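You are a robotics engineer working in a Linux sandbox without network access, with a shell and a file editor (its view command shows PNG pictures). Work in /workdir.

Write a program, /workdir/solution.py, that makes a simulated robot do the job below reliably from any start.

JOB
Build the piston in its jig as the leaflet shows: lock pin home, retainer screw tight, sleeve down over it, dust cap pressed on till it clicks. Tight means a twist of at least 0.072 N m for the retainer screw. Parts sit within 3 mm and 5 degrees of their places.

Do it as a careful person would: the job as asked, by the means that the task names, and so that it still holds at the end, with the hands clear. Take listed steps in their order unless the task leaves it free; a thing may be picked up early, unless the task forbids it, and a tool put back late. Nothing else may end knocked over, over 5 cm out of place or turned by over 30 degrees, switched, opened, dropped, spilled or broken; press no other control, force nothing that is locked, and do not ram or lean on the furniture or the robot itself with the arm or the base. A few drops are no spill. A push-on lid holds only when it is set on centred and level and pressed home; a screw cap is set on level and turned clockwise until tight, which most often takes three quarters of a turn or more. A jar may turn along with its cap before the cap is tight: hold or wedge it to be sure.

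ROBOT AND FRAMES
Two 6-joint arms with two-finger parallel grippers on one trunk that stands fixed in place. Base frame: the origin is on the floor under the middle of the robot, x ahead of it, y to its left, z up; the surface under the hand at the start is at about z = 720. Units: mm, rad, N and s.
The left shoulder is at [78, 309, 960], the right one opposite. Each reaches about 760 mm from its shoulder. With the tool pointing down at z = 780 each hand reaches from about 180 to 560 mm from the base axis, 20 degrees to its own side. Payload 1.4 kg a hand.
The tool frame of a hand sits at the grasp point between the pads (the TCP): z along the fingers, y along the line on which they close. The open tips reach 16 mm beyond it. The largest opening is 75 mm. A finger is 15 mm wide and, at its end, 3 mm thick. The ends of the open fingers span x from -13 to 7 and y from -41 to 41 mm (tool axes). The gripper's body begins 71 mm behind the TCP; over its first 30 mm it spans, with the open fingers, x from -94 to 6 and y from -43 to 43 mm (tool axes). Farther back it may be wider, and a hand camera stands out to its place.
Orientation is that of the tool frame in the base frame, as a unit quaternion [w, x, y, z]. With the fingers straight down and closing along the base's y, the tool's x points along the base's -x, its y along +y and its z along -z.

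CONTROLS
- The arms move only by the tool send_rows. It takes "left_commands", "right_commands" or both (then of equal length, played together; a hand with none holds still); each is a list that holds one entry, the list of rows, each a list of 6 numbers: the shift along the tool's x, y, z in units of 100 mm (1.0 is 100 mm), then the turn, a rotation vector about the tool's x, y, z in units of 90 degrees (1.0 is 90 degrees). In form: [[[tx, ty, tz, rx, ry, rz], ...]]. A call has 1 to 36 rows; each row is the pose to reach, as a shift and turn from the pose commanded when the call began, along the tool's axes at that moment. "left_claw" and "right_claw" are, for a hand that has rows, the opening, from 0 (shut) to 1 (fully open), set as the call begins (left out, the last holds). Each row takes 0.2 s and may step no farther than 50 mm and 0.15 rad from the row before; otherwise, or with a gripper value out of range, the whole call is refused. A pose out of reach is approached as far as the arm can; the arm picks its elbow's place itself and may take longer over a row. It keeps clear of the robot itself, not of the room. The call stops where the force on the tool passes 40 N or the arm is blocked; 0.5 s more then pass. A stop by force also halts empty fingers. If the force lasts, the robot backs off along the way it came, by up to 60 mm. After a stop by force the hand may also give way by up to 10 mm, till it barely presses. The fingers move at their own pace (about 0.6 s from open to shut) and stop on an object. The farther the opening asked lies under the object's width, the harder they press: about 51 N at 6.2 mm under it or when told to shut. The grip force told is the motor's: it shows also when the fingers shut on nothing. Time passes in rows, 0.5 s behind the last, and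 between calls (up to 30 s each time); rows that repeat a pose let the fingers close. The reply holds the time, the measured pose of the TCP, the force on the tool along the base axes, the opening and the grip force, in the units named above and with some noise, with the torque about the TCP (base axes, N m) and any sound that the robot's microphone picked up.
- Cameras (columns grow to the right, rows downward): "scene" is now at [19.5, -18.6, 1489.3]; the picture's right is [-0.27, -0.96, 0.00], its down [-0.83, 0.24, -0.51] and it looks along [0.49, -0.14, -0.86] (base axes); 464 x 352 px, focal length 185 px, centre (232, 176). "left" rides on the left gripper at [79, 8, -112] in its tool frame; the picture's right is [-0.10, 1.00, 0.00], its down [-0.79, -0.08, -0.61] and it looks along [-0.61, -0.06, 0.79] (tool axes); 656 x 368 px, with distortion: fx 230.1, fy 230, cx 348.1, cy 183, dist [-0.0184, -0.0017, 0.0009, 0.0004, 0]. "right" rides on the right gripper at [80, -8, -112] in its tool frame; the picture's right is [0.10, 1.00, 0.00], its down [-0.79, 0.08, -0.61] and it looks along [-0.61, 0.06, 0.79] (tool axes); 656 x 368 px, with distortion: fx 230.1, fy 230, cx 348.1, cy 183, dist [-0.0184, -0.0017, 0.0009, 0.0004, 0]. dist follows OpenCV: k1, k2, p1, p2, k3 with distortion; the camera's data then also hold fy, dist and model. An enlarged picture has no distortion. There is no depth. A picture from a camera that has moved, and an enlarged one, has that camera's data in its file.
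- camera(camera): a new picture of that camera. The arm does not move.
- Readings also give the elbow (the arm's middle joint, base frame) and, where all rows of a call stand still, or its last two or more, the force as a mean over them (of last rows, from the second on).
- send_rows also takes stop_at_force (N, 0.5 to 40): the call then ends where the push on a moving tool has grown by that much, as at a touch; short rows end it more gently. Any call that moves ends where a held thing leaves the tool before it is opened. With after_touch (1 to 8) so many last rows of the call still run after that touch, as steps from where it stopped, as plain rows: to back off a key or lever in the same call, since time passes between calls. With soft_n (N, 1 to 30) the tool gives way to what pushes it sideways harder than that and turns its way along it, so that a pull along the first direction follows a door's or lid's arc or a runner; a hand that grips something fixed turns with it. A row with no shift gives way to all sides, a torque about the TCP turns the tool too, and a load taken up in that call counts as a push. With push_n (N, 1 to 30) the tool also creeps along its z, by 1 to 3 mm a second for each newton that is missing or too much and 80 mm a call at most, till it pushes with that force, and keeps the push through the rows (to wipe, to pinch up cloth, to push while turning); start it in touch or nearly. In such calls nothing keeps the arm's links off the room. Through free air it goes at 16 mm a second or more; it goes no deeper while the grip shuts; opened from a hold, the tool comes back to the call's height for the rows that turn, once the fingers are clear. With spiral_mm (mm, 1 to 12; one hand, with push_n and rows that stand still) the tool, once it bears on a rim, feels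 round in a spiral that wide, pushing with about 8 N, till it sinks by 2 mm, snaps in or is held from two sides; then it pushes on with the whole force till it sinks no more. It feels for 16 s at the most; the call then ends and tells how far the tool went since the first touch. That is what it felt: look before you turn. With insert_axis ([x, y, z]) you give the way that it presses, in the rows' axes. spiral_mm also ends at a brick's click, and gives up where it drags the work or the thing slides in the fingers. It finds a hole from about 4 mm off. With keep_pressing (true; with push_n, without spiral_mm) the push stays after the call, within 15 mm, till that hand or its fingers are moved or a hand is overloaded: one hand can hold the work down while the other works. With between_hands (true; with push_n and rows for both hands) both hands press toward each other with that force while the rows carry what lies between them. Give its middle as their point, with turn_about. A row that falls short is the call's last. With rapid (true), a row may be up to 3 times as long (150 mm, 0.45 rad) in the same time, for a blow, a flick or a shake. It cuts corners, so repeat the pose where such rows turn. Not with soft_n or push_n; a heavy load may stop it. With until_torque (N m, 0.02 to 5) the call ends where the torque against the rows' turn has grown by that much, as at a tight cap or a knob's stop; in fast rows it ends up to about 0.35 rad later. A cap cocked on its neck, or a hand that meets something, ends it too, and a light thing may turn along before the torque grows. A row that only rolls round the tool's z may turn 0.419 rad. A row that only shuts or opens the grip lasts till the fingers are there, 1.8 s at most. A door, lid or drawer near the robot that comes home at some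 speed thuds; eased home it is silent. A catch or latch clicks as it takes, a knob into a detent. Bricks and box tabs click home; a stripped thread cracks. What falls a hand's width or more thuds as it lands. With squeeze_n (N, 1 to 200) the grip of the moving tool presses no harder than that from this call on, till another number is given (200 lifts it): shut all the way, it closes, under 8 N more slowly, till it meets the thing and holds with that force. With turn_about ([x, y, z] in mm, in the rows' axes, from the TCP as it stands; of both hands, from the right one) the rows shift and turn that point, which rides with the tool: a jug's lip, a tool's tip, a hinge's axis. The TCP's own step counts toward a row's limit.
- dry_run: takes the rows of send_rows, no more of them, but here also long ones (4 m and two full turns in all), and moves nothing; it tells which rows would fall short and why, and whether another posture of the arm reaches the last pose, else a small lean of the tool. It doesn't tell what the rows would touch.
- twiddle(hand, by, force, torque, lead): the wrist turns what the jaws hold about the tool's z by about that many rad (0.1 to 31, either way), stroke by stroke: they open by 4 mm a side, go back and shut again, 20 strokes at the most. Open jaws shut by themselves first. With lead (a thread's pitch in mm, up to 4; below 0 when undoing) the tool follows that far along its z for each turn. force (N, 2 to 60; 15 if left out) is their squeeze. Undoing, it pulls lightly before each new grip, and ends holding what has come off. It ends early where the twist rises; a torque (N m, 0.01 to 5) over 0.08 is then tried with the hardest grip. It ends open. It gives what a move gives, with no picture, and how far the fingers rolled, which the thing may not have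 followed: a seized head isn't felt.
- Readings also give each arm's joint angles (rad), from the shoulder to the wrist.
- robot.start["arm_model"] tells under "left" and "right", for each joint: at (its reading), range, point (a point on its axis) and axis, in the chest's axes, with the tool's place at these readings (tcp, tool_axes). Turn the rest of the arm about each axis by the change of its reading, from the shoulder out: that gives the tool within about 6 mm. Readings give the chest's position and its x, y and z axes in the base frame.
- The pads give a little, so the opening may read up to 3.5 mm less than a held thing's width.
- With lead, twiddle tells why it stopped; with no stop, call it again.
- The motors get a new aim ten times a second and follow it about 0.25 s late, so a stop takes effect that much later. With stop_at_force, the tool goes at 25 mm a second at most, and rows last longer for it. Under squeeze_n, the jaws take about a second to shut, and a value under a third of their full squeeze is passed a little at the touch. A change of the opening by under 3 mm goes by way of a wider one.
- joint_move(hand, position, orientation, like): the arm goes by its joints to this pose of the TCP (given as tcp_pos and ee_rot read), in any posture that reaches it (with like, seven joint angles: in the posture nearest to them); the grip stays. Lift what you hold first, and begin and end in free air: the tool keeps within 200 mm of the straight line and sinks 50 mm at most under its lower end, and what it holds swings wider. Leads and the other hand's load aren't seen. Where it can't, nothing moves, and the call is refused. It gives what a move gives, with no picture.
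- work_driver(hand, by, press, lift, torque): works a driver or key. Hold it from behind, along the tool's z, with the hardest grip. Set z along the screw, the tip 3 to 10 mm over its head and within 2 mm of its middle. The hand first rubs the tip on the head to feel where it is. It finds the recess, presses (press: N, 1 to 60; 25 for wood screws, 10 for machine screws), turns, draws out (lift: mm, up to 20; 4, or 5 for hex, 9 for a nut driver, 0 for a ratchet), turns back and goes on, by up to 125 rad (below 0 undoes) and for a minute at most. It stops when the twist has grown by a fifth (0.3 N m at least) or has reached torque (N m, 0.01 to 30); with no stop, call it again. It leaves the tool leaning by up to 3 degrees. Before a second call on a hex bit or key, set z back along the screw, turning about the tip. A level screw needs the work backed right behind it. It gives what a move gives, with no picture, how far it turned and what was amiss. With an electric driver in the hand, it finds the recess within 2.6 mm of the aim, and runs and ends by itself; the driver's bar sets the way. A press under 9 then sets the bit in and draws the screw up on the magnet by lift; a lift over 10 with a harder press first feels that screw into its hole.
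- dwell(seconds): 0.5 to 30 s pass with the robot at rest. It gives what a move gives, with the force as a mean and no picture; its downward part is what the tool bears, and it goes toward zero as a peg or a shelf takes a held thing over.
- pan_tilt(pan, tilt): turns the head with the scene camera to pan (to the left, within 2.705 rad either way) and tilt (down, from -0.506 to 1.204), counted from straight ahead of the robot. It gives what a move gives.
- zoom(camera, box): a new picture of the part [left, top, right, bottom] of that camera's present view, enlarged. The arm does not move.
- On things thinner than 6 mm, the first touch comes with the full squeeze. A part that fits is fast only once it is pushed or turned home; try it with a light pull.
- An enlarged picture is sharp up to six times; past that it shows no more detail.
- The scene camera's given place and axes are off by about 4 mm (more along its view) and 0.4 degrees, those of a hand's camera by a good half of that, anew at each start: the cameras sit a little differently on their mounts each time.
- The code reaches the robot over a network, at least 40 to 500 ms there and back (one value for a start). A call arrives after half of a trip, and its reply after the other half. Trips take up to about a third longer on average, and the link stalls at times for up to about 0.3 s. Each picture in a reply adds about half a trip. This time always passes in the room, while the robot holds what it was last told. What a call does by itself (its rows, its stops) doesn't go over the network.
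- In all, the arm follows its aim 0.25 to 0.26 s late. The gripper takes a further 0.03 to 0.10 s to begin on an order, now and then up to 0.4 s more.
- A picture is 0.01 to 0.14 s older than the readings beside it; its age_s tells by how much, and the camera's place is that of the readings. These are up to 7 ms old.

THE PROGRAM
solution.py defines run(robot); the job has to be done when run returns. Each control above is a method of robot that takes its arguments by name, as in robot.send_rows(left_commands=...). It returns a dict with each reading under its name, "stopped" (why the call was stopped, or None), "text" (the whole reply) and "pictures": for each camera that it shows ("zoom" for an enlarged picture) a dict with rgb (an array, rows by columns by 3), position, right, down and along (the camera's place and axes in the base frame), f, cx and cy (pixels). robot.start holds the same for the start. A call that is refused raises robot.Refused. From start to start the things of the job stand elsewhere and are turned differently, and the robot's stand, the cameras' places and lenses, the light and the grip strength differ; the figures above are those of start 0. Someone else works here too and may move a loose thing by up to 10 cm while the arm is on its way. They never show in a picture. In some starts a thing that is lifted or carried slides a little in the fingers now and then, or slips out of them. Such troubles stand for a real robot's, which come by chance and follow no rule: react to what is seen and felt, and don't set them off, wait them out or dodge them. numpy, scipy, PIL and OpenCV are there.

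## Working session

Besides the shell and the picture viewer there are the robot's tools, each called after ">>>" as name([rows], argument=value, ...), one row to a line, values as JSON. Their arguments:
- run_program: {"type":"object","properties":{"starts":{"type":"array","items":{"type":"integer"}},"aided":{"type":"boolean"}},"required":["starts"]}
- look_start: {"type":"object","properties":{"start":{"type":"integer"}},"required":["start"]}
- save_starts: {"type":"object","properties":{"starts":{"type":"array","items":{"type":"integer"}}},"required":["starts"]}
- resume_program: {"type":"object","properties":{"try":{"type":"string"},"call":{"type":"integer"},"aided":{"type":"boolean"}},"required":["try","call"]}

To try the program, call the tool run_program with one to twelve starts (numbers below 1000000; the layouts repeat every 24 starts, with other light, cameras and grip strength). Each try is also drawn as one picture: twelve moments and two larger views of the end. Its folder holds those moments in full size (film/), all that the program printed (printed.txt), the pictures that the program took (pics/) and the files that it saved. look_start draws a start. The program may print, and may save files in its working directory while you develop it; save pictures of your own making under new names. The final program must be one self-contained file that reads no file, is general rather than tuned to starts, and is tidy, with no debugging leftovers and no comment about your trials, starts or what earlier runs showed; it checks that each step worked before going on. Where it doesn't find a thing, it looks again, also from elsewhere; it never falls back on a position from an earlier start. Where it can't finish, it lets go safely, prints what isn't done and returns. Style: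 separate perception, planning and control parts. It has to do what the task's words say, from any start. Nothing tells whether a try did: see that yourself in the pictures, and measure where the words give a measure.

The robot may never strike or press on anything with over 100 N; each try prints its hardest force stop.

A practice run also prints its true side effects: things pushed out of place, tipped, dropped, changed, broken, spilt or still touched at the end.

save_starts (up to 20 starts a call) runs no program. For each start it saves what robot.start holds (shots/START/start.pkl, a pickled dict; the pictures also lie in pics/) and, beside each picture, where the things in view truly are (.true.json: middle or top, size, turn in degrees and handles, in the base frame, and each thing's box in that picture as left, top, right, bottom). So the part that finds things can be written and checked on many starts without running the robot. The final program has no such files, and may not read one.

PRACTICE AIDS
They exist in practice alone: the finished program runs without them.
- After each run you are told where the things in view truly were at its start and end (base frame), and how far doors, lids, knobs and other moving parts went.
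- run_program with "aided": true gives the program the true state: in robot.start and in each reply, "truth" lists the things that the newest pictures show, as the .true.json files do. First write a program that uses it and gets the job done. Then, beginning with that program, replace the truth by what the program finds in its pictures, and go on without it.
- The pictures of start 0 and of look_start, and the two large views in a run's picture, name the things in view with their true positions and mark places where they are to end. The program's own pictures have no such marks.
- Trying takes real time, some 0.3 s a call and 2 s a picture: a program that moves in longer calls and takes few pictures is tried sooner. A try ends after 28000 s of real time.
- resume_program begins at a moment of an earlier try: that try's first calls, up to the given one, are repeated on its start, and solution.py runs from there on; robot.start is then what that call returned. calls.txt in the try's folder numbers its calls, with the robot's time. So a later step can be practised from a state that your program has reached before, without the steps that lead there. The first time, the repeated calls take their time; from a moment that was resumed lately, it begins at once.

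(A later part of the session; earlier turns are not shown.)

```bash
cd /workdir; cat src/22_kinematics.py src/23_parts.py src/24_arm_model.py
```

```text
class Kinematics:
    """One arm as its motors know it. Angles count from the posture with the upper arm up and the tool down."""

    JOINTS = [0, 1, 3, 4, 5, 6]
    REST = np.array([0, 0, 1, 1, 1, 0]) * np.pi / 2
    AXES = np.array([Z, Y, Y, Y, X, Z])

    def __init__(self, model, chest):
        at, span, points, axes = (np.array(model[k])[self.JOINTS] for k in ("at", "range", "point", "axis"))
        T = chest
        for i in range(6):
            axis, point = unit(axes[i]), points[i].copy()
            axes[i], points[i] = T[:3, :3] @ axis, place(T, point)
            T = T @ shift(point) @ spin(axis, self.REST[i] - at[i]) @ shift(-point)
        self.sign = np.sign(np.sum(axes * self.AXES, 1))
        self.low, self.high = np.sort(self.sign[:, None] * (span - self.REST[:, None]), 1).T
        wrist = np.array([points[5, 0], 0, points[4, 2]])
        self.base = points[0] * [1, 1, 0]
        self.links = np.diff([self.base, *points[1:4], wrist], axis=0) * [1, 0, 1]
        self.reach = (place(T, model["tcp"]) - wrist) * [-1, 0, -1]

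    def from_readings(self, joints):
        return self.sign * (np.array(joints)[self.JOINTS] - self.REST)

    def to_readings(self, q):
        return np.insert(self.sign * q + self.REST, 2, 0).tolist()

    def chain(self, q):
        """The tool's pose, and each joint's axis and a point on it; q may be a stack of postures."""
        q = np.asarray(q, float)
        R, p = np.eye(3), self.base + np.zeros(q.shape[:-1] + (3,))
        axes, points = [], []
        for i in range(6):
            R = R @ rotation(q[..., i, None] * self.AXES[i])
            axes.append(R @ self.AXES[i])
            points.append(p)
            if i < 4:
                p = p + R @ self.links[i]
        R = R @ DOWN[:3, :3]
        return frame(R, p + R @ self.reach), np.stack(axes, -2), np.stack(points, -2)

    def pose(self, q):
        return self.chain(q)[0]

    def jacobian(self, q, point=(0, 0, 0)):
        """Shift of a point of the tool and turn of the tool (rows) for a turn of each joint (columns)."""
        T, axes, points = self.chain(q)
        return np.vstack([np.cross(axes, place(T, point) - points).T, axes.T])

    def solve(self, T):
        """The posture for a pose or for a stack of poses; NaN where the arm is too short."""
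        R = T[..., :3, :3]
        wrist = T[..., :3, 3] - R @ self.reach - self.base
        swing = bearing(wrist)
        R = rotation(-swing[..., None] * Z) @ R @ DOWN[:3, :3]
        pitch = np.arctan2(R[..., 0, 2], R[..., 2, 2])
        yaw, roll = -np.arcsin(np.clip(R[..., 1, 2], -1, 1)), np.arctan2(R[..., 1, 0], R[..., 1, 1])
        shoulder, upper, fore, neck = self.links[:, 2] + 1j * self.links[:, 0]
        span = wrist[..., 2] + 1j * norm(wrist[..., :2], axis=-1) - shoulder - neck * np.exp(1j * pitch)
        cosine = (abs(span) ** 2 - abs(upper) ** 2 - abs(fore) ** 2) / (2 * abs(upper * fore))
        elbow = np.arccos(np.where(abs(cosine) < 1, cosine, np.nan)) - np.angle(fore / upper)
        with np.errstate(invalid="ignore"):
            lift = np.angle(span / (upper + fore * np.exp(1j * elbow)))
        return np.stack([swing, lift, elbow, wrap(pitch - lift - elbow), yaw, roll], -1)

    def slack(self, q):
        """How far a posture keeps from the joints' ends, from a stretched elbow and from a locked wrist."""
        low = np.maximum(self.low, [-2.2, -9, -1.2, -9, -1.35, -9])
        high = np.minimum(self.high, [2.2, 9, 9, 9, 1.35, 9])
        return np.nan_to_num(np.minimum(q - low, high - q).min(-1), nan=-1)

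    def nearest(self, q, T, weights=(12, 12, 12, 1200, 1200, 1200), trust=1500):
        """Joint angles refined by a reading of the tool's pose, which is finer than their own."""
        A, weights = self.pose(q), np.array(weights)
        miss = np.r_[T[:3, 3] - A[:3, 3], rotation_vector(T[:3, :3] @ A[:3, :3].T)] * weights
        J = self.jacobian(q) * weights[:, None]
        return q + np.linalg.solve(J.T @ J + np.eye(6) * trust ** 2, J.T @ miss)
class Kind:
    """What is known beforehand of a thing: its shape, its telling colour and the ways it can lie on the table."""

    def __init__(self, shape, colour, rests=(HERE,), turns=1, least=0.3):
        self.shape, self.colour, self.rests, self.least = shape, colour, rests, least
        self.turns = turns
        low, high = shape.skin.min(0), shape.skin.max(0)
        self.middle = (low + high) / 2
        self.stable = [rest for rest in rests if place(rest, shape.skin)[:, 2].min() < 2][:2]
        self.radius = norm(shape.skin - self.middle, axis=1).max()

    def lying(self, rest, spot, headings):
        """Poses of the thing in that rest, with its middle over the spot."""
        middle = place(rest, self.middle) * [1, 1, 0]
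        return shift([spot[0], spot[1], TABLE]) @ spin(Z, np.asarray(headings, float)) @ shift(-middle) @ rest

    def headings(self, rest):
        """The headings that have to be tried to find it in that rest; turns is its symmetry, 0 for a round thing."""
        if abs(rest[2, 2]) < 0.99:
            return np.arange(24) * np.pi / 12
        return np.arange(-180, 180, 8 * self.turns) * DEG / self.turns if self.turns else np.zeros(1)


def on_side(height, rise, roll=0.0):
    return shift(height * Z) @ spin(Y, (90 - rise) * DEG) @ spin(Z, roll * DEG)


KINDS = {
    "jig": Kind(jig_shape(), "orange", least=0.4),
    "stand": Kind(stand_shape(), "dark", turns=2),
    "driver": Kind(driver_shape(), "yellow", [shift(18 * Z)], turns=2, least=0.2),
    "board": Kind(board_shape(), "white", turns=2),
    "fork": Kind(fork_shape(), "dark", turns=4),
    "rest": Kind(rest_shape(), "dark", turns=2),
    "cap": Kind(cap_shape(), "red", turns=0),
    "sleeve": Kind(sleeve_shape(), "dark", turns=0, least=0.22),
    "seal": Kind(seal_shape(), "brown", [shift(22 * Z), HERE], turns=0),
    "retainer": Kind(retainer_shape(), "grey", [shift(21 * Z), HERE], turns=0),
    "pin": Kind(pin_shape(), "red", [on_side(11.2, -6)], turns=0, least=0.2),
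    "rod": Kind(rod_shape(), "metal", [on_side(23.5, 4.5, 90), on_side(22.8, 15), on_side(23.2, 9, 45),
                                       on_side(23.2, 9, -45)], turns=2, least=0.2),
    "screw": Kind(screw_shape(), "metal", [shift(11.7 * Z), on_side(4.35, 10)], turns=0, least=0.15),
}


def by_corner(low, tilts=range(-20, 51, 5)):
    """Grasps from above on an upright round thing, with the fingers' lowest corner at the height low."""
    tilts = np.array(tilts) * DEG
    aside = np.maximum(0.5, 6.2 * (1 - abs(tilts) / (45 * DEG))) * np.where(tilts < 0, 1, -1)
    corner = np.outer(np.where(tilts < 0, -5.8, 6.6), X) + 16 * Z
    return shift(np.outer(aside, X) + low * Z) @ leaning(0, tilts) @ shift(-corner)


def by_pad(height, pad, tilts):
    """Grasps that put a point of the pads on the thing's axis at that height."""
    return shift(height * Z) @ leaning(0, np.array(tilts) * DEG) @ shift(-np.array(pad, float))


def by_ends(height, away):
    """Grasps with the jaws along the thing's axis and the fingertips so far away from it."""
    return shift(height * Z) @ spin(X, np.array([-90, 90]) * DEG) @ shift([-0.4, 0, -16 - away])


def by_tips(height, facing):
    """Poses of shut fingers whose foremost corner bears on the middle of a thing's end."""
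    tilt, roll = grid(np.arange(0, 61, 10) * DEG, np.arange(0, 360, 30) * DEG)
    turned = spin(Y, tilt) @ spin(Z, roll)
    corners = np.array(list(itertools.product((-5.3, 6.1), (-2, 2), [16])))
    weights = np.exp(2 * place(turned, corners)[..., 2])
    return shift(height * Z) @ facing @ turned @ shift(-weights @ corners / weights.sum(1, keepdims=True))


class Hold:
    """One way to hold a part: the tool's poses in the part's frame, turned about its axis; alike ones share a key."""

    def __init__(self, width, grasps, turns=range(0, 360, 10), round_part=True, seats=True):
        self.width, self.seats = width, seats
        index, turns = grid(np.arange(len(grasps)), np.array(turns))
        self.grasps = spin(Z, turns * DEG) @ grasps[index]
        self.alike = index * 360 + (0 if round_part else turns % 180)

    def least_alike(self, cost):
        """For each grasp, the least cost among the grasps that differ from it only by the part's symmetry."""
        least = np.empty_like(cost)
        for key in np.unique(self.alike):
            least[..., self.alike == key] = cost[..., self.alike == key].min(-1, keepdims=True)
        return least


class Part:
    """How a thing is held, and how it goes into its seat on the thing named on.

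    tip is the point that goes in first, entry how far before the seat that happens, short how far before the seat
    the fingers let go, tolerance how exactly the tip has to be aimed (mm, degrees), and force how hard it may be pushed.
    """

    def __init__(self, name, holds, on, seat, tip, entry, short=0.0, tolerance=(0.5, 1.0), force=4.0, squeeze=200,
                 back=None):
        self.name, self.holds, self.on, self.seat = name, holds, on, seat
        self.tip, self.entry, self.short, self.tolerance = tip * Z, entry, short, np.multiply(tolerance, [1, DEG])
        self.force, self.squeeze = force, squeeze
        self.inward = Z if tip > 0 else -Z
        self.shown = (back or 0.0) * Z
        self.push = back and Hold(0.0, by_tips(back, HERE if tip > 0 else DOWN), range(0, 360, 20))

    def before(self, seat, distance):
        return seat @ shift(-distance * self.inward)


ALL_ROUND = range(-180, 180, 10)
SIDEWAYS = [*range(-140, -44, 10), *range(49, 141, 7)]
ROD_HOLDS = [Hold(47.1, by_pad(3.5, (1, 0, 9), [*range(-130, -39, 10), *range(0, 137, 8)]), round_part=False),
             Hold(12.2, by_pad(-46.3, (0, 0, 4), ALL_ROUND), (90, 270), False, False),
             Hold(38.8, by_pad(-46.3, (0.5, 0, 11), ALL_ROUND), (0, 180), False, False),
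             Hold(7.1, by_ends(3.55, 12), round_part=False, seats=False)]
PIN_HOLDS = [Hold(22.8, by_pad(-13.5, (0.5, 0, 10.5), SIDEWAYS)), Hold(23.3, by_ends(-11.65, 5.8), seats=False)]
SCREW_HOLDS = [Hold(8.8, by_corner(-2.0))]
DRIVER_HOLDS = [Hold(42.0, by_pad(150, (-4, 0, -4), range(20, 76, 5)))]
PARTS = {part.name: part for part in (
    Part("rod", ROD_HOLDS, "jig", shift(80 * Z), -65.7, 65.7, short=4.0, tolerance=(0.8, 0.7), force=8),
    Part("pin", PIN_HOLDS, "jig", shift([-30.84, 0, 33.5]) @ ALONG_X, 57.0, 57.0, short=22.0, force=6, back=-23.3),
    Part("seal", [Hold(48.8, by_corner(0.8))], "rod", shift(7.1 * Z), 0.0, 5.0, tolerance=(0.45, 1.0), squeeze=25),
    Part("retainer", [Hold(44.7, by_corner(3.4))], "seal", shift(2.4 * Z), 0.0, 4.6, 0.6, tolerance=(0.4, 1.0), squeeze=25),
    Part("screw", SCREW_HOLDS, "retainer", shift(7.9 * Z), -11.4, 11.4, short=6.0, squeeze=25),
    Part("driver", DRIVER_HOLDS, "screw", shift(1.5 * Z), 0.0, 2.5, tolerance=(0.4, 1.0)),
    Part("sleeve", [Hold(59.2, by_corner(38.0))], "jig", shift(57.7 * Z), 0.0, 36.4, tolerance=(0.45, 0.7), force=20),
    Part("cap", [Hold(21.8, by_corner(7.6))], "sleeve", shift(47.4 * Z), 0.0, 4.8, tolerance=(0.6, 1.0), back=19.0),
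)}


class Bench:
    """Where the things are believed to be."""

    def __init__(self):
        self.poses = {}
        self.shapes = {name: kind.shape for name, kind in KINDS.items()}

    def add(self, name, shape, T):
        self.shapes[name], self.poses[name] = shape, T

    def middle(self, name):
        return place(self.poses[name], KINDS[name].middle)

    def things(self, but=()):
        return [(self.shapes[name], T) for name, T in self.poses.items() if name not in but]

    def prisms(self, but=()):
        return [prism.moved(T) for shape, T in self.things(but) for prism in shape.prisms]

    def turn_board(self):
        """The board looks alike from both ends; what stands on its pedestals tells them apart."""
        for name, x in PEDESTALS.items():
            if name in self.poses and "board" in self.poses:
                if norm(place(inv(self.poses["board"]), self.poses[name][:3, 3]) - [-x, 0, 22]) < 8:
                    self.poses["board"] = self.poses["board"] @ spin(Z, np.pi)
def hand_balls(opening):
    """Balls (x, y, z, radius) that cover a hand, in the tool's frame; the fingertips are covered closely."""
    balls = [[x, y, -88, 24] for x in (-76, -44, -12) for y in (-26, 26)]
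    balls += [[-44, 0, z, 36] for z in (-115, -145)] + [[80, 0, -115, 19], [48, 0, -122, 11], [18, 0, -128, 11]]
    for side in (-1, 1):
        finger = [[x, 1.3, 14.7, 1.3] for x in (5.3, -0.5, -5.5)] + [[x, 1.9, 9, 1.9] for x in (4.7, -3, -10.5)]
        finger += [[x, 2.6, 2, 2.6] for x in (4, -6, -15)] + [[x, 3.5, -7, 3.5] for x in (3, -9, -21)]
        finger += [[x, 5.5, -18, 5.5] for x in (1, -14, -28)] + [[x, 8, -33, 8] for x in (-1, -19, -37)]
        finger += [[x, 11, -56, 12] for x in (-5, -28, -52)] + [[-72, 7, -64, 9]]
        balls += [[x, side * (opening / 2 + y), z, r] for x, y, z, r in finger]
    return np.array(balls, float)


class ArmModel:
    """Where an arm truly is for given readings. Its errors are learned from the hand's pictures of the jig."""

    SLACK = np.array([0.15, 0.08, 0, 0, 0.09, 0.09]) * DEG
    SAG = np.array([0, 0, 0, 1, 1, 1]) * 5.8e-3 * DEG
    SPREAD = np.r_[np.array([1, 1, 1.2, 2.5, 2.5, 2.5]) * DEG, [15] * 3, [DEG] * 3, [2] * 3, [0.5 * DEG] * 3]
    SCATTER = np.array([0.06, 0.06, 0.06, 0.1, 0.1, 0.1]) * DEG
    WEIGHT_AT = np.array([-35.0, 0, -110])

    def __init__(self, kinematics, mount):
        self.kinematics, self.mount = kinematics, mount
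        self.errors = np.zeros(18)
        self.trim = np.zeros(6)
        self.sights = []

    def chain(self, q, errors=None):
        """The true pose of the tool, and each joint's axis and a point on it."""
        errors = self.errors + np.r_[self.trim, np.zeros(12)] if errors is None else errors
        T, axes, points = self.kinematics.chain(q)
        lever = np.sum(axes * np.cross(Z, place(T, self.WEIGHT_AT)[..., None, :] - points), -1)
        T, axes, points = self.kinematics.chain(q + errors[:6] + self.SAG * lever)
        base = shift(400 * X + 800 * Z) @ twist(errors[6:12]) @ shift(-400 * X - 800 * Z)
        return base @ T @ twist(errors[12:]), axes, place(base, points)

    def tool(self, q):
        return self.chain(q)[0]

    def solve(self, T, rounds=3):
        """The posture that truly brings the tool to a pose, or to each of a stack of poses; NaN if out of reach."""
        q = self.kinematics.solve(T)
        guess = np.where(np.isnan(q), [0, 1, -1, -0.5, 0, 0], q)
        for _ in range(rounds):
            q = self.kinematics.solve(T @ inv(self.tool(guess)) @ self.kinematics.pose(guess))
            guess = np.where(np.isnan(q), guess, q)
        return q

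    def balls(self, q, opening, extra=np.zeros((0, 4))):
        """Centres and radii of the balls that cover the arm, its hand and what that holds."""
        T, axes, points = self.chain(q)
        shoulder, elbow, wrist, neck = (points[..., i, :] for i in (1, 2, 3, 4))
        bend = elbow + 60 * unit(np.cross(wrist - elbow, axes[..., 2, :]))
        arm = [(shoulder + t * (elbow - shoulder), 58) for t in (0.3, 0.65, 1)]
        arm += [(bend + t * (wrist - bend), r) for t, r in ((0.15, 60), (0.4, 45), (0.6, 42), (0.8, 42), (1, 45))]
        arm += [(neck, 45), (neck + 55 * axes[..., 4, :], 48)]
        hand = np.vstack([hand_balls(opening), extra])
        centres = np.concatenate([np.stack([c for c, _ in arm], -2), place(T, hand[:, :3])], -2)
        return centres, np.r_[[r for _, r in arm], hand[:, 3]]

    def motion(self, q, point):
        """Shift of a point of the room that rides with the tool, and the tool's turn, for a turn of each joint."""
        return self.kinematics.jacobian(q, place(inv(self.tool(q)), point))

    def doubt(self, q, point, scale=1.0):
        """Covariance of that shift and turn, as the joints' play leaves it."""
        J = self.motion(q, point) * self.SCATTER
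        return (J @ J.T + np.diag([0.15] * 3 + [0.0003] * 3) ** 2) * scale ** 2

    def learn(self, q, camera, jig, information):
        """Takes in a camera pose that was measured on the jig, with the information on the jig's apparent pose."""
        covariance = np.linalg.inv(information + 1e-4 * np.eye(6)) + self.doubt(q, jig[:3, 3])
        self.sights.append((q, inv(camera) @ jig, np.linalg.cholesky(np.linalg.inv(covariance)).T))
        postures, seen, roots = (np.array(column) for column in zip(*self.sights))

        def misses(errors):
            off = untwist(inv(jig) @ self.chain(postures, errors)[0] @ self.mount @ seen)
            return (roots @ off[..., None])[..., 0]

        weights = np.ones((len(postures), 1))
        for _ in range(5):
            miss = misses(self.errors)
            J = np.array([((misses(self.errors + 1e-3 * step) - miss) * weights).ravel() for step in np.diag(self.SPREAD)]).T * 1e3
            pull = J.T @ (miss * weights).ravel() + self.errors / self.SPREAD
            self.errors = self.errors - self.SPREAD * np.linalg.solve(J.T @ J + np.eye(18), pull)
            weights = (1 + (misses(self.errors) ** 2).mean(1, keepdims=True) / 6) ** -0.5
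        self.trim = np.zeros(6)
        return np.sqrt((misses(self.errors) ** 2).mean(1))

    def set_true(self, q, T):
        """Trims the joints' errors so that this posture gives that pose of the tool."""
        for _ in range(2):
            A = self.tool(q)
            miss = np.r_[T[:3, 3] - A[:3, 3], rotation_vector(T[:3, :3] @ A[:3, :3].T)]
            weights = np.repeat([10, 500], 3)
            J = self.kinematics.jacobian(q) * weights[:, None]
            self.trim = self.trim + np.linalg.solve(J.T @ J + 1e4 * np.eye(6), J.T @ (miss * weights))
```

```bash
cd /workdir; cat src/30_vision.py src/31_find.py
```

```text
# ======================================================================================================
# Perception
# ======================================================================================================

# colour: typical RGB, spread of the hue, spread of the brightness (both on a log scale)
COLOURS = {
    "mat": ((51, 83, 63), 0.09, 0.8),
    "orange": ((135, 72, 40), 0.2, 0.6),
    "blue": ((52, 60, 78), 0.12, 0.7),
    "red": ((145, 25, 30), 0.3, 0.7),
    "brown": ((72, 48, 30), 0.15, 0.6),
    "yellow": ((165, 125, 12), 0.3, 0.7),
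    "white": ((165, 163, 160), 0.1, 0.3),
    "grey": ((120, 121, 121), 0.1, 0.45),
    "dark": ((44, 46, 46), 0.1, 0.5),
}
WAYS = 12
CHANNEL = {name: WAYS + i for i, name in enumerate([*COLOURS, "metal"])}


def log_colour(rgb):
    level = np.log(np.asarray(rgb, np.float32) + 25)
    brightness = level.mean(-1, keepdims=True)
    return brightness, level - brightness


def likeness(rgb, colour):
    """How much each pixel looks like that colour, from 0 to 1."""
    if colour == "metal":
        return 1 - likeness(rgb, "mat") - np.minimum(likeness(rgb, "red"), 1 - likeness(rgb, "mat"))
    typical, hue_spread, spread = COLOURS[colour]
    (brightness, hue), (level, shade) = log_colour(rgb), log_colour(typical)
    return np.exp(-0.5 * (((hue - shade) ** 2).sum(-1) / hue_spread ** 2 + ((brightness - level)[..., 0] / spread) ** 2))


class View:
    """An undistorted picture and the pose of its camera (x right, y down, z ahead)."""

    def __init__(self, rgb, focal, centre, pose):
        self.rgb, self.focal, self.centre, self.pose = rgb, focal, np.array(centre) - 0.5, pose
        self.size = np.array(rgb.shape[1::-1])
        brightness, hue = log_colour(cv2.GaussianBlur(rgb.astype(np.float32), (0, 0), 0.9))
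        self.image = np.ascontiguousarray(brightness + 2 * hue)
        self.screens = []
        self.maps = {}

    @property
    def eye(self):
        return self.pose[:3, 3]

    def pixels(self, local):
        return self.centre + self.focal * local[..., :2] / np.maximum(local[..., 2:], 1)

    def project(self, points):
        return self.pixels((points - self.eye) @ self.pose[:3, :3])

    def inside(self, uv, border=2):
        return ((uv > border) & (uv < self.size - 1 - border)).all(-1)

    def depth(self, points):
        return (points - self.eye) @ self.pose[:3, 2]

    def ray(self, uv):
        flat = (np.asarray(uv, float) - self.centre) / self.focal
        return unit(flat @ self.pose[:3, :2].T + self.pose[:3, 2])

    def at_height(self, uv, z):
        ray = self.ray(uv)
        return self.eye + ray * (z - self.eye[2]) / np.minimum(ray[..., 2:], -0.02)

    def around(self, point, radius):
        """The part of the picture that shows a ball; None if it is out of sight."""
        uv, half = self.project(point), radius * self.focal / max(self.depth(point), radius)
        low, high = np.maximum(uv - half, 0).astype(int), np.minimum(uv + half, self.size).astype(int)
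        if self.depth(point) < 30 or (high - low).min() < 16:
            return None
        part = View(self.rgb[low[1]:high[1], low[0]:high[0]], self.focal, self.centre + 0.5 - low, self.pose)
        part.screens = [(shape, T) for shape, T in self.screens if part.silhouette([(shape, T)], 4).any()]
        return part

    def screened(self, points, but=None):
        hidden = np.zeros(len(points), bool)
        for shape, T in self.screens:
            if shape is not but:
                back = inv(T)
                hidden |= shape.hides(place(back, self.eye), place(back, points))
        return hidden

    def silhouette(self, things, scale=1):
        mask = np.zeros(np.round(self.size[::-1] / scale).astype(int), np.uint8)
        for shape, T in things:
            for hull in shape.hulls:
                corners = place(T, hull.corners)
                if self.depth(corners).min() > 5:
                    outline = np.clip(self.project(corners) / scale, -9999, 9999).round().astype(np.int32)
                    cv2.fillConvexPoly(mask, cv2.convexHull(outline), 1)
        return mask

    def outline(self, shape, T):
        """The edge points of a shape that face the camera: point, pixel, normal, weight, and whether in sight."""
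        M = inv(self.pose) @ T
        eye = inv(M)[:3, 3]
        rows = shape.edges(eye)
        local = place(M, rows[:, :3])
        uv = self.pixels(local)
        run = self.pixels(local + 0.1 * rows[:, 3:6] @ M[:3, :3].T) - uv
        keep = (rows[:, 6] > 0) & (local[:, 2] > 20) & (norm(run, axis=1) * local[:, 2] / self.focal > 0.02)
        keep &= ~shape.hides(eye, rows[:, :3])
        points, uv = rows[keep, :3], uv[keep]
        in_sight = self.inside(uv) & ~self.screened(place(T, points), shape)
        return points, uv, unit(run[keep, ::-1]) * [-1, 1], rows[keep, 6], in_sight

    def spots(self, shape, T):
        """The pixels and colours of the coloured surfaces that are in sight."""
        points = place(T, shape.spots)
        uv = self.project(points)
        keep = ~shape.hides(place(inv(T), self.eye), shape.spots) & self.inside(uv) & ~self.screened(points, shape)
        return uv[keep], np.array(shape.spot_colours, str)[keep]

    def seek(self, uv, normals, reach):
        """For each pixel: how far along its normal the likeliest edge lies, and how strong it is."""
        steps = np.arange(-np.ceil(reach) - 2, np.ceil(reach) + 2.1, 0.5)
        profile = 0
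        for aside in (-1.5, 0, 1.5):
            at = (uv + aside * normals[:, ::-1] * [1, -1])[:, None] + steps[:, None] * normals[:, None]
            profile += cv2.remap(self.image, at.astype(np.float32), None, cv2.INTER_LINEAR, None, cv2.BORDER_REPLICATE)
        slope = norm(profile[:, 2:] - profile[:, :-2], axis=2) / 3
        before, middle, after, steps = slope[:, :-2], slope[:, 1:-1], slope[:, 2:], steps[2:-2]
        merit = np.sqrt(np.minimum(middle, 0.25)) * np.exp(-(steps / reach) ** 2) * (middle >= after) * (middle > before)
        best = np.arange(len(uv)), merit.argmax(1)
        a, b, c = before[best], middle[best], after[best]
        between_steps = np.clip(0.5 * (a - c) / np.minimum(a - 2 * b + c, -1e-9), -0.5, 0.5)
        return steps[best[1]] + 0.5 * between_steps, b * (merit[best] > 0)

    def evidence(self, scale):
        """Coarse maps, one for edges of each direction and one for each colour."""
        if scale not in self.maps:
            size = tuple(np.round(self.size / scale).astype(int))
            image, rgb = (cv2.resize(a, size, interpolation=cv2.INTER_AREA) for a in (self.image, self.rgb))
            gx, gy = cv2.Sobel(image, -1, 1, 0) / 8, cv2.Sobel(image, -1, 0, 1) / 8
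            xx, yy, xy = (gx * gx).sum(2), (gy * gy).sum(2), (gx * gy).sum(2)
            maps = []
            for a in np.arange(WAYS) * np.pi / WAYS:
                across = np.maximum(np.cos(a) ** 2 * xx + np.sin(a) ** 2 * yy + np.sin(2 * a) * xy, 0)
                clean = np.maximum(np.sqrt(across) - np.sqrt(np.maximum(xx + yy - across, 0)), 0)
                maps.append(cv2.dilate(np.float32(clean / (clean + 0.04)), np.ones((2, 2), np.uint8)))
            self.maps[scale] = np.array(maps + [likeness(rgb, colour) for colour in CHANNEL], np.float32)
        return self.maps[scale]


def slide(view, shape, poses, reach, level=False, spare=()):
    """Slides each pose across the picture by up to reach mm to where it matches best; the best come first.

    With level, a pose keeps its height. The silhouettes of the things in spare count for little.
    """
    middle = shape.skin.mean(0)
    density = view.focal / max(np.median(view.depth(place(poses, middle))), 30)
    scale = int(np.clip(round(density * shape.gap * 0.8), 1, 8))
    span = int(np.ceil(min(reach * density / scale, 60)))
    maps = view.evidence(scale)
    if spare:
        maps = maps * (1 - 0.8 * cv2.dilate(view.silhouette(spare, scale), np.ones((3, 3)))).astype(np.float32)
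    pad = 2 * span + 1
    maps = np.pad(maps, ((0, 0), (pad, pad), (pad, pad)), constant_values=0.15)
    windows = np.lib.stride_tricks.sliding_window_view(maps, (pad, pad), (1, 2))
    found = []
    for T in poses:
        _, uv, normals, weights, in_sight = view.outline(shape, T)
        spots, colours = view.spots(shape, T)
        if in_sight.sum() < 10:
            continue
        unseen = weights[~in_sight].sum() / weights.sum()
        some = np.flatnonzero(in_sight)[::1 + in_sight.sum() // 160]
        channels = np.r_[np.round(bearing(normals[some]) * WAYS / np.pi) % WAYS, [CHANNEL[c] for c in colours]]
        shares = np.r_[weights[some] / weights[some].sum(), np.full(len(spots), 0.35 / max(len(spots), 1))]
        cells = np.round((np.vstack([uv[some], spots]) + 0.5) / scale).astype(int) + span + 1
        scores = np.tensordot(shares.astype(np.float32), windows[channels.astype(int), cells[:, 1], cells[:, 0]], 1)
        centre = place(T, middle)
        pixel = view.project(centre) + (np.array(np.unravel_index(scores.argmax(), scores.shape)[::-1]) - span) * scale
        goal = view.at_height(pixel, centre[2]) if level else view.eye + view.ray(pixel) * norm(centre - view.eye)
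        found.append((scores.max() * (1 - 0.4 * unseen), shift(goal - centre) @ T))
    return [T for _, T in sorted(found, key=lambda item: -item[0])]


def belief(T, shifts, turns, middle=(0, 0, 0), axes=HERE):
    """What is known of a pose, as the information on its twist, from its spreads along and about the given axes."""
    to_axes = adjoint(frame(axes[:3, :3].T @ T[:3, :3]) @ shift(-np.asarray(middle)))
    return to_axes.T @ np.diag(np.r_[shifts * np.ones(3), turns * np.ones(3)] ** -2.0) @ to_axes


NEAR, WIDE = (8, 6, 4, 3, 2.5, 2), (14, 11, 8, 6, 4, 3, 2.5, 2)


class Fit:
    """A shape drawn onto the edges of one or more views: its pose, how well it matches, and how sure that is."""

    def __init__(self, views, shape, T, prior, reaches=NEAR, anchor=None):
        anchor = T if anchor is None else anchor
        self.information = np.zeros((6, 6))
        for reach in reaches:
            matches = [m for m in (self.match(view, shape, T, reach) for view in views) if m]
            for _ in range(2):
                terms = [self.normal_equations(T, reach, *m) for m in matches]
                self.information = sum((t[0] for t in terms), np.zeros((6, 6)))
                pull = sum(t[1] for t in terms) - prior @ untwist(inv(anchor) @ T)
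                T = T @ twist(np.linalg.solve(self.information + prior, pull))
        self.pose = T
        verdicts = np.array([self.judge(view, shape, T) for view in views])
        (self.edges, self.colour, self.seen), self.worst = verdicts.mean(0), verdicts[:, 0].min()
        self.score = self.edges * (0.4 + 0.6 * self.colour) * (0.6 + 0.4 * self.seen)

    @staticmethod
    def match(view, shape, T, reach):
        points, uv, normals, weights, ok = view.outline(shape, T)
        if ok.sum() >= 5:
            offsets, strength = view.seek(uv[ok], normals[ok], reach)
            weights = weights[ok] * strength / (strength + 0.04)
            return view, points[ok], uv[ok] + offsets[:, None] * normals[ok], normals[ok], weights

    @staticmethod
    def normal_equations(T, reach, view, points, pixels, normals, weights):
        M = inv(view.pose) @ T
        local = place(M, points)
        miss = ((pixels - view.pixels(local)) * normals).sum(1)
        lever = np.c_[normals, -(normals * local[:, :2]).sum(1) / local[:, 2]] * view.focal / local[:, 2:] @ M[:3, :3]
        J = np.c_[lever, np.cross(points, lever)]
        weights = 0.25 * weights / (1 + (miss / (0.35 * reach)) ** 2) ** 2
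        return J.T @ (J * weights[:, None]), J.T @ (weights * miss)

    @staticmethod
    def judge(view, shape, T):
        """The share of edges that are there, of colours that are right, and of the outline that is in sight."""
        _, uv, normals, weights, ok = view.outline(shape, T)
        if ok.sum() < 10:
            return 0, 0, 0
        offsets, strength = view.seek(uv[ok], normals[ok], 2.5)
        slack = np.clip(0.2 * view.focal / view.depth(T[:3, 3]), 0.7, 1.5)
        edges = np.average(strength / (strength + 0.02) * np.exp(-0.5 * (offsets / slack) ** 2), weights=weights[ok])
        spots, colours = view.spots(shape, T)
        rgb = view.rgb[tuple(spots.round().astype(int).T[::-1])]
        right = [np.minimum(1, 2 * likeness(rgb[colours == c], c)).sum() for c in set(colours)]
        return edges, (sum(right) + 0.5) / (len(spots) + 1), weights[ok].sum() / weights.sum()
AREA = np.array([[190, -560], [770, 450]])


def coloured_spots(view, kind, spare):
    """Spots on the table where the thing's colour shows outside the things in spare, the richest first."""
    mask = np.uint8(likeness(cv2.GaussianBlur(view.rgb, (0, 0), 0.7), kind.colour) > (0.75 if kind.colour == "metal" else 0.5))
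    mask &= 1 - cv2.dilate(view.silhouette(spare), np.ones((5, 5)))
    mask = cv2.morphologyEx(mask, cv2.MORPH_OPEN, np.ones((2, 2)))
    if kind.colour == "metal":
        _, labels, sizes, centres = cv2.connectedComponentsWithStats(mask)
        across = np.maximum(sizes[:, 2], sizes[:, 3]) * view.depth(view.at_height(centres, TABLE)) / view.focal
        mask &= (across < 2 * kind.radius + 90)[labels]
    height = TABLE + place(kind.rests[0], kind.middle)[2]
    points = view.at_height(np.argwhere(mask)[:, ::-1], height)
    points = points[((points[:, :2] > AREA[0]) & (points[:, :2] < AREA[1])).all(1)]
    areas = (view.depth(points) / view.focal) ** 2
    spots = []
    while len(points) and len(spots) < 12:
        cells = np.unique(points[:, :2] // kind.radius, axis=0, return_inverse=True)[1]
        spot = points[cells == np.bincount(cells, areas).argmax()].mean(0)
        for _ in range(3):
            near = norm(points - spot, axis=1) < 1.1 * kind.radius
            spot = points[near].mean(0)
        if areas[near].sum() > 0.08 * kind.radius ** 2:
            spots.append(spot)
        points, areas = points[~near], areas[~near]
    return spots


def settle_on(view, kind, poses, reach, spare=(), height=1.5):
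    """The best fit of a thing that lies near one of the poses, or None."""
    middle = place(poses[0], kind.middle)
    view = view.around(middle, kind.radius + reach + 10)
    best = None
    if view is not None:
        for T in slide(view, kind.shape, poses, reach, True, spare)[:4]:
            lean = 0.012 if abs(T[2, 2]) > 0.99 else 0.12
            prior = belief(T, np.array([8, 8, height]), np.array([lean, lean, 0.15]), kind.middle)
            fit = Fit([view], kind.shape, T, prior, WIDE if view.focal > 3 * view.depth(middle) else NEAR)
            if best is None or fit.score > best.score:
                best = fit
    return best


def stands_free(view, shape, T):
    """The share of a thing's surroundings in the picture that is bare mat or a known thing."""
    own = view.silhouette([(shape, T)])
    around = cv2.dilate(own, np.ones((15, 15))) > cv2.dilate(own, np.ones((7, 7)))
    known = cv2.dilate(view.silhouette(view.screens), np.ones((7, 7)))[around]
    return np.mean((likeness(view.rgb[around], "mat") > 0.3) | (known > 0)) if around.any() else 0


def find(view, kind, spare, rests=None):
    """The places in a view where a thing may lie, as fits, the likeliest first."""
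    fits = []
    for spot in coloured_spots(view, kind, spare):
        for rest in rests or kind.rests:
            fit = settle_on(view, kind, kind.lying(rest, spot, kind.headings(rest)), max(8, 0.7 * kind.radius), spare)
            if fit:
                fit.score *= min(1, 0.1 + 1.2 * stands_free(view, kind.shape, fit.pose))
                fits.append(fit)
        if fits and max(f.score for f in fits) > 0.58 and kind.radius > 20:
            break
    distinct = []
    for fit in sorted(fits, key=lambda f: -f.score):
        middle = place(fit.pose, kind.middle)
        if fit.score > kind.least and all(norm(middle - place(f.pose, kind.middle)) > 15 for f in distinct):
            distinct.append(fit)
    return distinct


def find_leaflet(view):
    """The leaflet as a block that leans on its lower edge, and its pose; None if it is not in the picture."""
    brightness, hue = log_colour(view.rgb)
    paper = np.uint8((brightness[..., 0] > np.log(115)) & (norm(hue, axis=2) < 0.2))
    table = np.zeros_like(paper)
    corners = np.array([[x, y, TABLE] for x, y in ((550, -560), (850, -560), (850, 520), (550, 520))])
    cv2.fillConvexPoly(table, view.project(corners).round().astype(np.int32), 1)
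    paper = cv2.morphologyEx(paper & table, cv2.MORPH_CLOSE, np.ones((5, 5)))
    for outline in sorted(cv2.findContours(paper, cv2.RETR_EXTERNAL, cv2.CHAIN_APPROX_NONE)[0], key=cv2.contourArea)[:-5:-1]:
        corners = view.at_height(cv2.approxPolyDP(cv2.convexHull(outline), 4, True)[:, 0], TABLE)
        for a, b in sorted(zip(corners, np.roll(corners, 1, 0)), key=lambda side: side[0][0] + side[1][0]):
            if abs(a[1] - b[1]) > max(220, 2 * abs(a[0] - b[0])):
                half = norm(a - b) / 2 + 10
                shape = Shape(30)
                shape.block([-6, -half, -5], [40, half, 300])
                heading = bearing(np.cross((a - b) * np.sign(a[1] - b[1]), Z))
                return shape, shift((a + b) / 2) @ spin(Z, heading) @ spin(Y, 0.1)
    return None
```

```bash
cd /workdir; cat src/32_eyes.py src/40_planner.py
```

```text
class Eyes:
    """Takes the pictures and turns them into views of the bench."""

    def __init__(self, robot, bench, arms):
        self.robot, self.bench, self.arms = robot, bench, arms
        self.head = None

    def screens(self):
        """All that can stand in a camera's way."""
        hands = [(hand_shape(round(arm.width)), arm.tool) for arm in self.arms]
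        loads = [(self.bench.shapes[arm.load], arm.tool @ arm.grip) for arm in self.arms if arm.load]
        return self.bench.things() + hands + loads

    def zoom(self, camera, box):
        return self.robot.zoom(camera=camera, box=[int(round(b)) for b in box])["pictures"]["zoom"]

    def face_bench(self):
        self.robot.pan_tilt(pan=0.0, tilt=1.0)
        picture = self.robot.camera(camera="scene")["pictures"]["scene"]
        self.head = View(picture["rgb"], picture["f"], (picture["cx"], picture["cy"]), camera_pose(picture))

    def overview(self, columns):
        """The bench as the head sees it, put together from enlarged pictures."""
        uv = self.head.project(np.array([[x, y, TABLE] for x in AREA[:, 0] for y in AREA[:, 1]]))
        top, bottom = self.head.project(np.array([[700, 0, TABLE + 170], [AREA[0, 0], 0, TABLE]]))[:, 1]
        width = int(np.ceil(0.88 * np.ptp(uv[:, 0]) / columns / 29)) * 29
        height = width * 22 // 29
        rows = int(np.ceil((bottom - top) / height - 0.25))
        left, top = int(uv[:, 0].mean() - columns * width / 2), int(min(top, (top + bottom - rows * height) / 2 + 4))
        tiles = [[self.zoom("scene", [u, v, u + width, v + height]) for u in left + width * np.arange(columns)]
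                 for v in top + height * np.arange(rows)]
        first = tiles[0][0]
        rgb = np.vstack([np.hstack([tile["rgb"] for tile in row]) for row in tiles])
        return View(rgb, first["f"], (first["cx"], first["cy"]), self.head.pose)

    def look(self, arm, centre, radius):
        """An enlarged view of a ball from a hand's camera."""
        pose, lens = arm.camera, arm.lens
        local = place(inv(pose), centre)
        if local[2] < 0.3 * norm(local):
            raise Trouble(f"the {arm.side} camera does not face what it should see")
        middle = np.array([lens["cx"], lens["cy"]]) + lens["f"] * local[:2] / local[2]
        half = lens["size"] * np.clip(lens["f"] * radius * norm(local) / local[2] ** 2 / lens["size"][1], 1 / 12, 0.5)
        middle = np.clip(middle, half, lens["size"] - half)
        picture = self.zoom(arm.side, np.r_[middle - half, middle + half])
        arm.read_camera(picture)
        view = View(picture["rgb"], picture["f"], (picture["cx"], picture["cy"]), arm.camera)
        view.screens = self.screens()
        return view

    def fit_mount(self, arm):
        """Finds where the camera sits on the hand from its picture of the open fingers."""
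        fingers, mount = hand_shape(round(arm.width)), arm.model.mount
        view = self.look(arm, place(arm.tool, [0, 0, 4]), 36)
        view.pose, view.screens = mount, []
        fits = [Fit([view], fingers, T, belief(T, 2, 0.004, mount[:3, 3])) for T in slide(view, fingers, HERE[None], 7)]
        if fits and fits[0].edges > 0.3:
            arm.model.mount = inv(fits[0].pose) @ mount
        return bool(fits) and fits[0].edges > 0.3

    def sight_jig(self, arm, reach):
        """Teaches the arm's model with one picture of the jig, which may show up to reach mm off its place."""
        shape, jig = self.bench.shapes["jig"], self.bench.poses["jig"]
        view = self.look(arm, place(jig, 35 * Z), 72 + reach)
        turned = shift(jig[:3, 3]) @ spin(view.pose[:3, 2], np.array([0, -1, 1]) * reach * 0.1 * DEG) @ frame(jig[:3, :3])
        fits = [Fit([view], shape, T, belief(T, 15, 0.1), WIDE)
                for T in slide(view, shape, turned, reach)[:2]]
        fit = max(fits, key=lambda f: f.score, default=None)
        if fit is None or fit.edges < 0.42:
            return False
        arm.model.learn(arm.posture, jig @ inv(fit.pose) @ view.pose, jig, fit.information)
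        return True

    def register(self, arm, view):
        """Sets a view, and the arm that took it, true on the jig."""
        shape, jig = self.bench.shapes["jig"], self.bench.poses["jig"]
        turn = adjoint(frame(jig[:3, :3].T))
        prior = np.linalg.inv(turn @ arm.model.doubt(arm.posture, jig[:3, 3], 3) @ turn.T)
        fits = [Fit([view], shape, jig, prior)]
        if fits[0].edges < 0.55:
            fits += [Fit([view], shape, T, prior, anchor=jig) for T in slide(view, shape, jig[None], 14)]
        fit = max(fits, key=lambda f: f.edges)
        if fit.edges < 0.35:
            raise Trouble(f"the {arm.side} camera does not make out the jig")
        view.pose = jig @ inv(fit.pose) @ view.pose
        arm.model.set_true(arm.posture, view.pose @ inv(arm.model.mount))
        view.screens = self.screens()
        return fit

    def examine(self, arm, name, reach=12.0):
        """Finds a loose thing anew in a hand's picture, within reach of where it is believed to lie."""
        kind, T, middle = KINDS[name], self.bench.poses[name], self.bench.middle(name)
        view = self.look(arm, middle, kind.radius + reach)
        turns = np.arange(-21, 22, 3) * DEG if len(kind.headings(T)) > 1 else np.zeros(1)
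        fits = [settle_on(view, kind, shift(middle) @ spin(Z, turns) @ shift(-middle) @ T, reach, height=4)]
        if not fits[0] or fits[0].score < 0.55:
            fits += [settle_on(view, kind, kind.lying(rest, middle, kind.headings(rest)), reach, height=4)
                     for rest in kind.rests]
        fit = max(filter(None, fits), key=lambda f: f.score, default=None)
        if fit is None or fit.score < 0.3:
            return False
        sunk = shift((middle - place(fit.pose, kind.middle)) * Z)
        arm.model.set_true(arm.posture, sunk @ arm.tool)
        self.bench.poses[name] = sunk @ fit.pose
        return True

    def fit_load(self, arm, views, shifts, turns):
        """Fits what a hand holds; it may have slid, or turned about the line between the pads."""
        shape, T = self.bench.shapes[arm.load], arm.tool @ arm.grip
        pinch = place(inv(arm.grip), 9 * Z)

        def fit_from(start):
            return Fit(views, shape, start, belief(start, shifts, turns, pinch, arm.tool), WIDE)

        def merit(fit):
            return fit.score - 0.4 / len(views) ** 2 * angle_between(fit.pose[:3, 2], T[:3, 2])

        fits = [fit_from(T)]
        if fits[0].worst < 0.42:
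            pivots = arm.tool @ shift(9 * Z) @ spin(Y, np.arange(-30, 31, 3) * DEG) @ shift(-9 * Z) @ arm.grip
            fits += [fit_from(start) for view in views for start in slide(view, shape, pivots, 8)[:3]]
        return max(fits, key=merit)

    def check_grip(self, arm):
        """Measures how a part sits in the hand."""
        kind = KINDS[arm.load]
        view = self.look(arm, place(arm.tool @ arm.grip, kind.middle), kind.radius + 6)
        fit = self.fit_load(arm, [view], np.array([2.5, 0.7, 2.5]), np.array([0.04, 0.08, 0.04]))
        if fit.edges > 0.3:
            arm.grip = inv(arm.tool) @ fit.pose
        return fit.edges > 0.3

    def views_of(self, arms, point, radius):
        """Views of a ball near the jig from the hands that can be set true on the jig."""
        jig = place(self.bench.poses["jig"], 35 * Z)
        views = []
        for arm in arms:
            try:
                self.register(arm, self.look(arm, (jig + point) / 2, 60 + norm(jig - point) / 2))
                views.append(self.look(arm, point, radius))
            except Trouble:
                continue
        if not views:
            raise Trouble("no camera makes out the jig")
        for view in views:
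            view.screens = self.screens()
        return views

    def fit_seated(self, name, views):
        """Refines the place of a part that is known to sit level in its seat."""
        T = self.bench.poses[name]
        fit = Fit(views, self.bench.shapes[name], T, belief(T, np.array([0.5, 0.5, 0.15]), np.array([0.002, 0.002, 0.01])))
        if fit.edges > 0.4:
            self.bench.poses[name] = fit.pose
        return fit

    def inspect(self, arms, part, seat):
        """Measures a part that was let go at or near its seat; gives its twist from there, or None if it is not there."""
        kind, T = KINDS[part.name], self.bench.poses[part.name]
        views = self.views_of(arms, place(T, part.shown), min(kind.radius, 35) + 10)
        starts = [T, seat] + [start for view in views for start in slide(view, kind.shape, T[None], 8)]
        fit = max((Fit(views, kind.shape, start, belief(start, 1.5, 0.03), WIDE) for start in starts), key=lambda f: f.score)
        if fit.score < 0.22:
            return None
        self.bench.poses[part.name] = fit.pose
        return untwist(inv(seat) @ fit.pose)

    def measure(self, arm, observers, part):
        """Measures where a held part is, and the thing that it goes onto, from two sides."""
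        T, kind = arm.tool @ arm.grip, KINDS[part.name]
        size = min(kind.radius, 45)
        views = self.views_of([arm, *observers], place(T, part.tip + unit(kind.middle - part.tip) * 0.5 * size), size + 16)
        if part.on != "jig":
            self.fit_seated(part.on, views)
        fit = self.fit_load(arm, views, 1.5, 0.04)
        if fit.edges < 0.3:
            raise Trouble(f"the {part.name} is not to be seen in the hand")
        arm.grip = inv(arm.tool) @ fit.pose
# ======================================================================================================
# Planning
# ======================================================================================================

LEVERS = np.array([500, 500, 400, 280, 280, 170])
ROOM = [Prism(shift([0, 0, 700]), [165, 450, 200]), Prism(shift([0, 0, 1200]), [60, 60, 400], 60),
        Prism(shift([900, 0, 900]), [100, 900, 400])]
FAR = 60.0


class Planner:
    """Finds postures and ways that keep the arms clear of the things, of the room and of each other."""

    def __init__(self, bench, arms):
        self.bench, self.arms = bench, arms
        self.random = np.random.default_rng(0)

    def other(self, arm):
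        return next(a for a in self.arms if a is not arm)

    def load_balls(self, arm):
        if arm.load is None:
            return np.zeros((0, 4))
        skin = place(arm.grip, self.bench.shapes[arm.load].skin)
        return np.c_[skin, np.ones(len(skin))][::1 + len(skin) // 60]

    def taken_up_by(self, arm):
        """The balls that cover an arm where it is and where it is about to go."""
        spots, sizes = arm.model.balls(np.array([arm.posture, *arm.reserved]), arm.width, self.load_balls(arm))
        return spots.reshape(-1, 3), np.tile(sizes, len(spots))

    def clearance(self, arm, q, opening=None, extra=None, but=(), alone=False):
        """For each posture, the least distance of arm, hand and load from all but the things in but (up to FAR)."""
        q = np.atleast_2d(q)
        least = np.full(len(q), -FAR)
        ok = self.within_range(arm, q)
        if ok.any():
            centres, radii = arm.model.balls(q[ok], arm.width if opening is None else opening,
                                             self.load_balls(arm) if extra is None else extra)
            gaps = np.minimum(centres[..., 2] - TABLE - radii, FAR)
            radii = np.broadcast_to(radii, gaps.shape)
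            squares = (centres ** 2).sum(-1)
            for prism in self.bench.prisms(but) + ROOM:
                middle = prism.pose[:3, 3]
                near = squares - 2 * centres @ middle + middle @ middle < (norm(prism.half) + radii + gaps) ** 2
                near[:, :3] = False
                if near.any():
                    gaps[near] = np.minimum(gaps[near], prism.distance(centres[near]) - radii[near])
            least[ok] = gaps.min(1)
            if not alone:
                spots, sizes = self.taken_up_by(self.other(arm))
                apart = np.sqrt(abs(squares[..., None] - 2 * centres @ spots.T + (spots ** 2).sum(1)))
                least[ok] = np.minimum(least[ok], (apart - sizes - radii[..., None]).min((1, 2)) - 10)
        return least

    @staticmethod
    def within_range(arm, q, slack=0.04):
        return arm.kinematics.slack(q) > slack

    def route(self, arm, goal, margin=25.0):
        """Postures that lead to the goal; close to both ends the margin shrinks to what is there."""
        ends = np.array([arm.posture, goal])
        poses, room = arm.model.tool(ends), self.clearance(arm, ends)
        nodes = np.vstack([ends, self.stopovers(arm, poses, margin)])
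        lengths = norm((nodes[:, None] - nodes) * LEVERS, axis=2) + 30
        checked = set()
        for _ in range(150):
            total, previous = dijkstra(lengths, indices=0, return_predecessors=True)
            if total[1] > 1e6:
                break
            stops = [1]
            while stops[0]:
                stops.insert(0, previous[stops[0]])
            for a, b in zip(stops, stops[1:]):
                if (a, b) not in checked:
                    q = np.linspace(nodes[a], nodes[b], int(lengths[a, b] / 14) + 2)
                    away = norm(arm.model.tool(q)[:, None, :3, 3] - poses[:, :3, 3], axis=2)
                    if (self.clearance(arm, q) < np.minimum(margin, (room - 1.5 + 0.25 * away).min(1))).any():
                        lengths[a, b] = lengths[b, a] = 1e7
                        break
                    checked.add((a, b))
            else:
                return nodes[stops[1:]]
        if margin > 15:
            return self.route(arm, goal, 14.0)
        raise Trouble(f"no free way for the {arm.side} arm")

    def stopovers(self, arm, ends, margin):
        """Free postures above and behind both ends of a way, and scattered between them."""
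        random, count = self.random, 150
        inward = unit((arm.kinematics.base - ends[:, :3, 3]) * [1, 1, 0])
        near = [shift(up * Z + back * inward[i]) @ ends[i] for i in (0, 1) for up, back in
                ((30, 0), (60, 0), (110, 0), (180, 0), (40, 40), (90, 60), (160, 90), (0, 60), (30, 130))]
        near += [T @ shift(-back * Z) for T in ends for back in (40, 90)]
        poses = between(ends[0], ends[1], count - 1)
        poses[:, :3, :3] = rotation(np.outer(random.normal(0, 0.4, count), Z)) @ poses[:, :3, :3]
        poses[:, :3, 3] += random.normal(0, 90, (count, 3)) + 60 * Z + 70 * inward.mean(0)
        q = arm.model.solve(np.vstack([near, poses]), 1)
        needed = np.r_[np.full(len(near), min(margin, 8)), np.full(count, margin + 5)]
        return q[self.clearance(arm, q) > needed][:70]

    def viewpoints(self, arm, target, distances, margin=25.0, lift=(12, 26), but=(), count=1500):
        """Free postures, and their cameras' places, from which the hand's camera sees a target past its fingers."""
        random = self.random
        wrist = random.uniform([-1.5, -1.0, -1.9], [0.3, 1.0, 1.9], (count, 3))
        R = spin(Z, bearing(target - arm.kinematics.base)) @ spin(Y, wrist[:, 0]) @ spin(X, wrist[:, 1]) @ spin(Z, wrist[:, 2]) @ DOWN
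        aside, up = random.uniform(-0.3, 0.3, count), random.uniform(*lift, count) * DEG
        seen_at = unit(np.c_[aside, -np.tan(up), np.ones(count)]) * random.uniform(*distances, (count, 1))
        q = arm.model.solve(shift(target) @ R @ shift(-place(arm.model.mount, seen_at)), 1)
        q = q[self.within_range(arm, q, 0.1)]
        q = q[self.clearance(arm, q) > margin]
        eyes = (arm.model.tool(q) @ arm.model.mount)[:, :3, 3]
        clear = self.in_sight(arm, eyes, target, but)
        return q[clear], eyes[clear]

    def lookout(self, arm, target, but):
        """A posture from which a hand sees the target from low down and across the other hand's line of sight."""
        across = bearing(self.other(arm).camera[:3, 3] - target)
        for margin in (30, 18):
            q, eyes = self.viewpoints(arm, target, (165, 260), margin, but=but, count=3000)
            if len(q):
                way = unit(eyes - target)
                cost = 2 * np.cos(bearing(way) - across) ** 2 + 6 * (way[:, 2] - 0.42) ** 2 + norm(eyes - target, axis=1) / 120
                cost += 2 * np.maximum(way[:, 0] - 0.2, 0) + 0.15 / arm.kinematics.slack(q)
                return q[cost.argmin()]
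        return None

    def in_sight(self, arm, eyes, target, but=(), beam=6.0):
        """From which of the eyes neither a thing nor the other arm stands before the target."""
        ways = unit(eyes - target)
        lines = target + ways[:, None] * np.arange(12, 150, 8)[:, None]
        clear = np.ones(len(eyes), bool)
        for prism in self.bench.prisms(but):
            clear &= prism.distance(lines).min(1) > 2
        other = self.other(arm)
        spots, sizes = other.model.balls(other.posture, other.width)
        along = np.clip(ways @ (spots - target).T, 0, norm(eyes - target, axis=1)[:, None])
        gaps = norm(target + along[..., None] * ways[:, None] - spots, axis=2) - sizes
        return clear & ((gaps > np.minimum(beam, 0.2 * along)) | (along < 4)).all(1)
```

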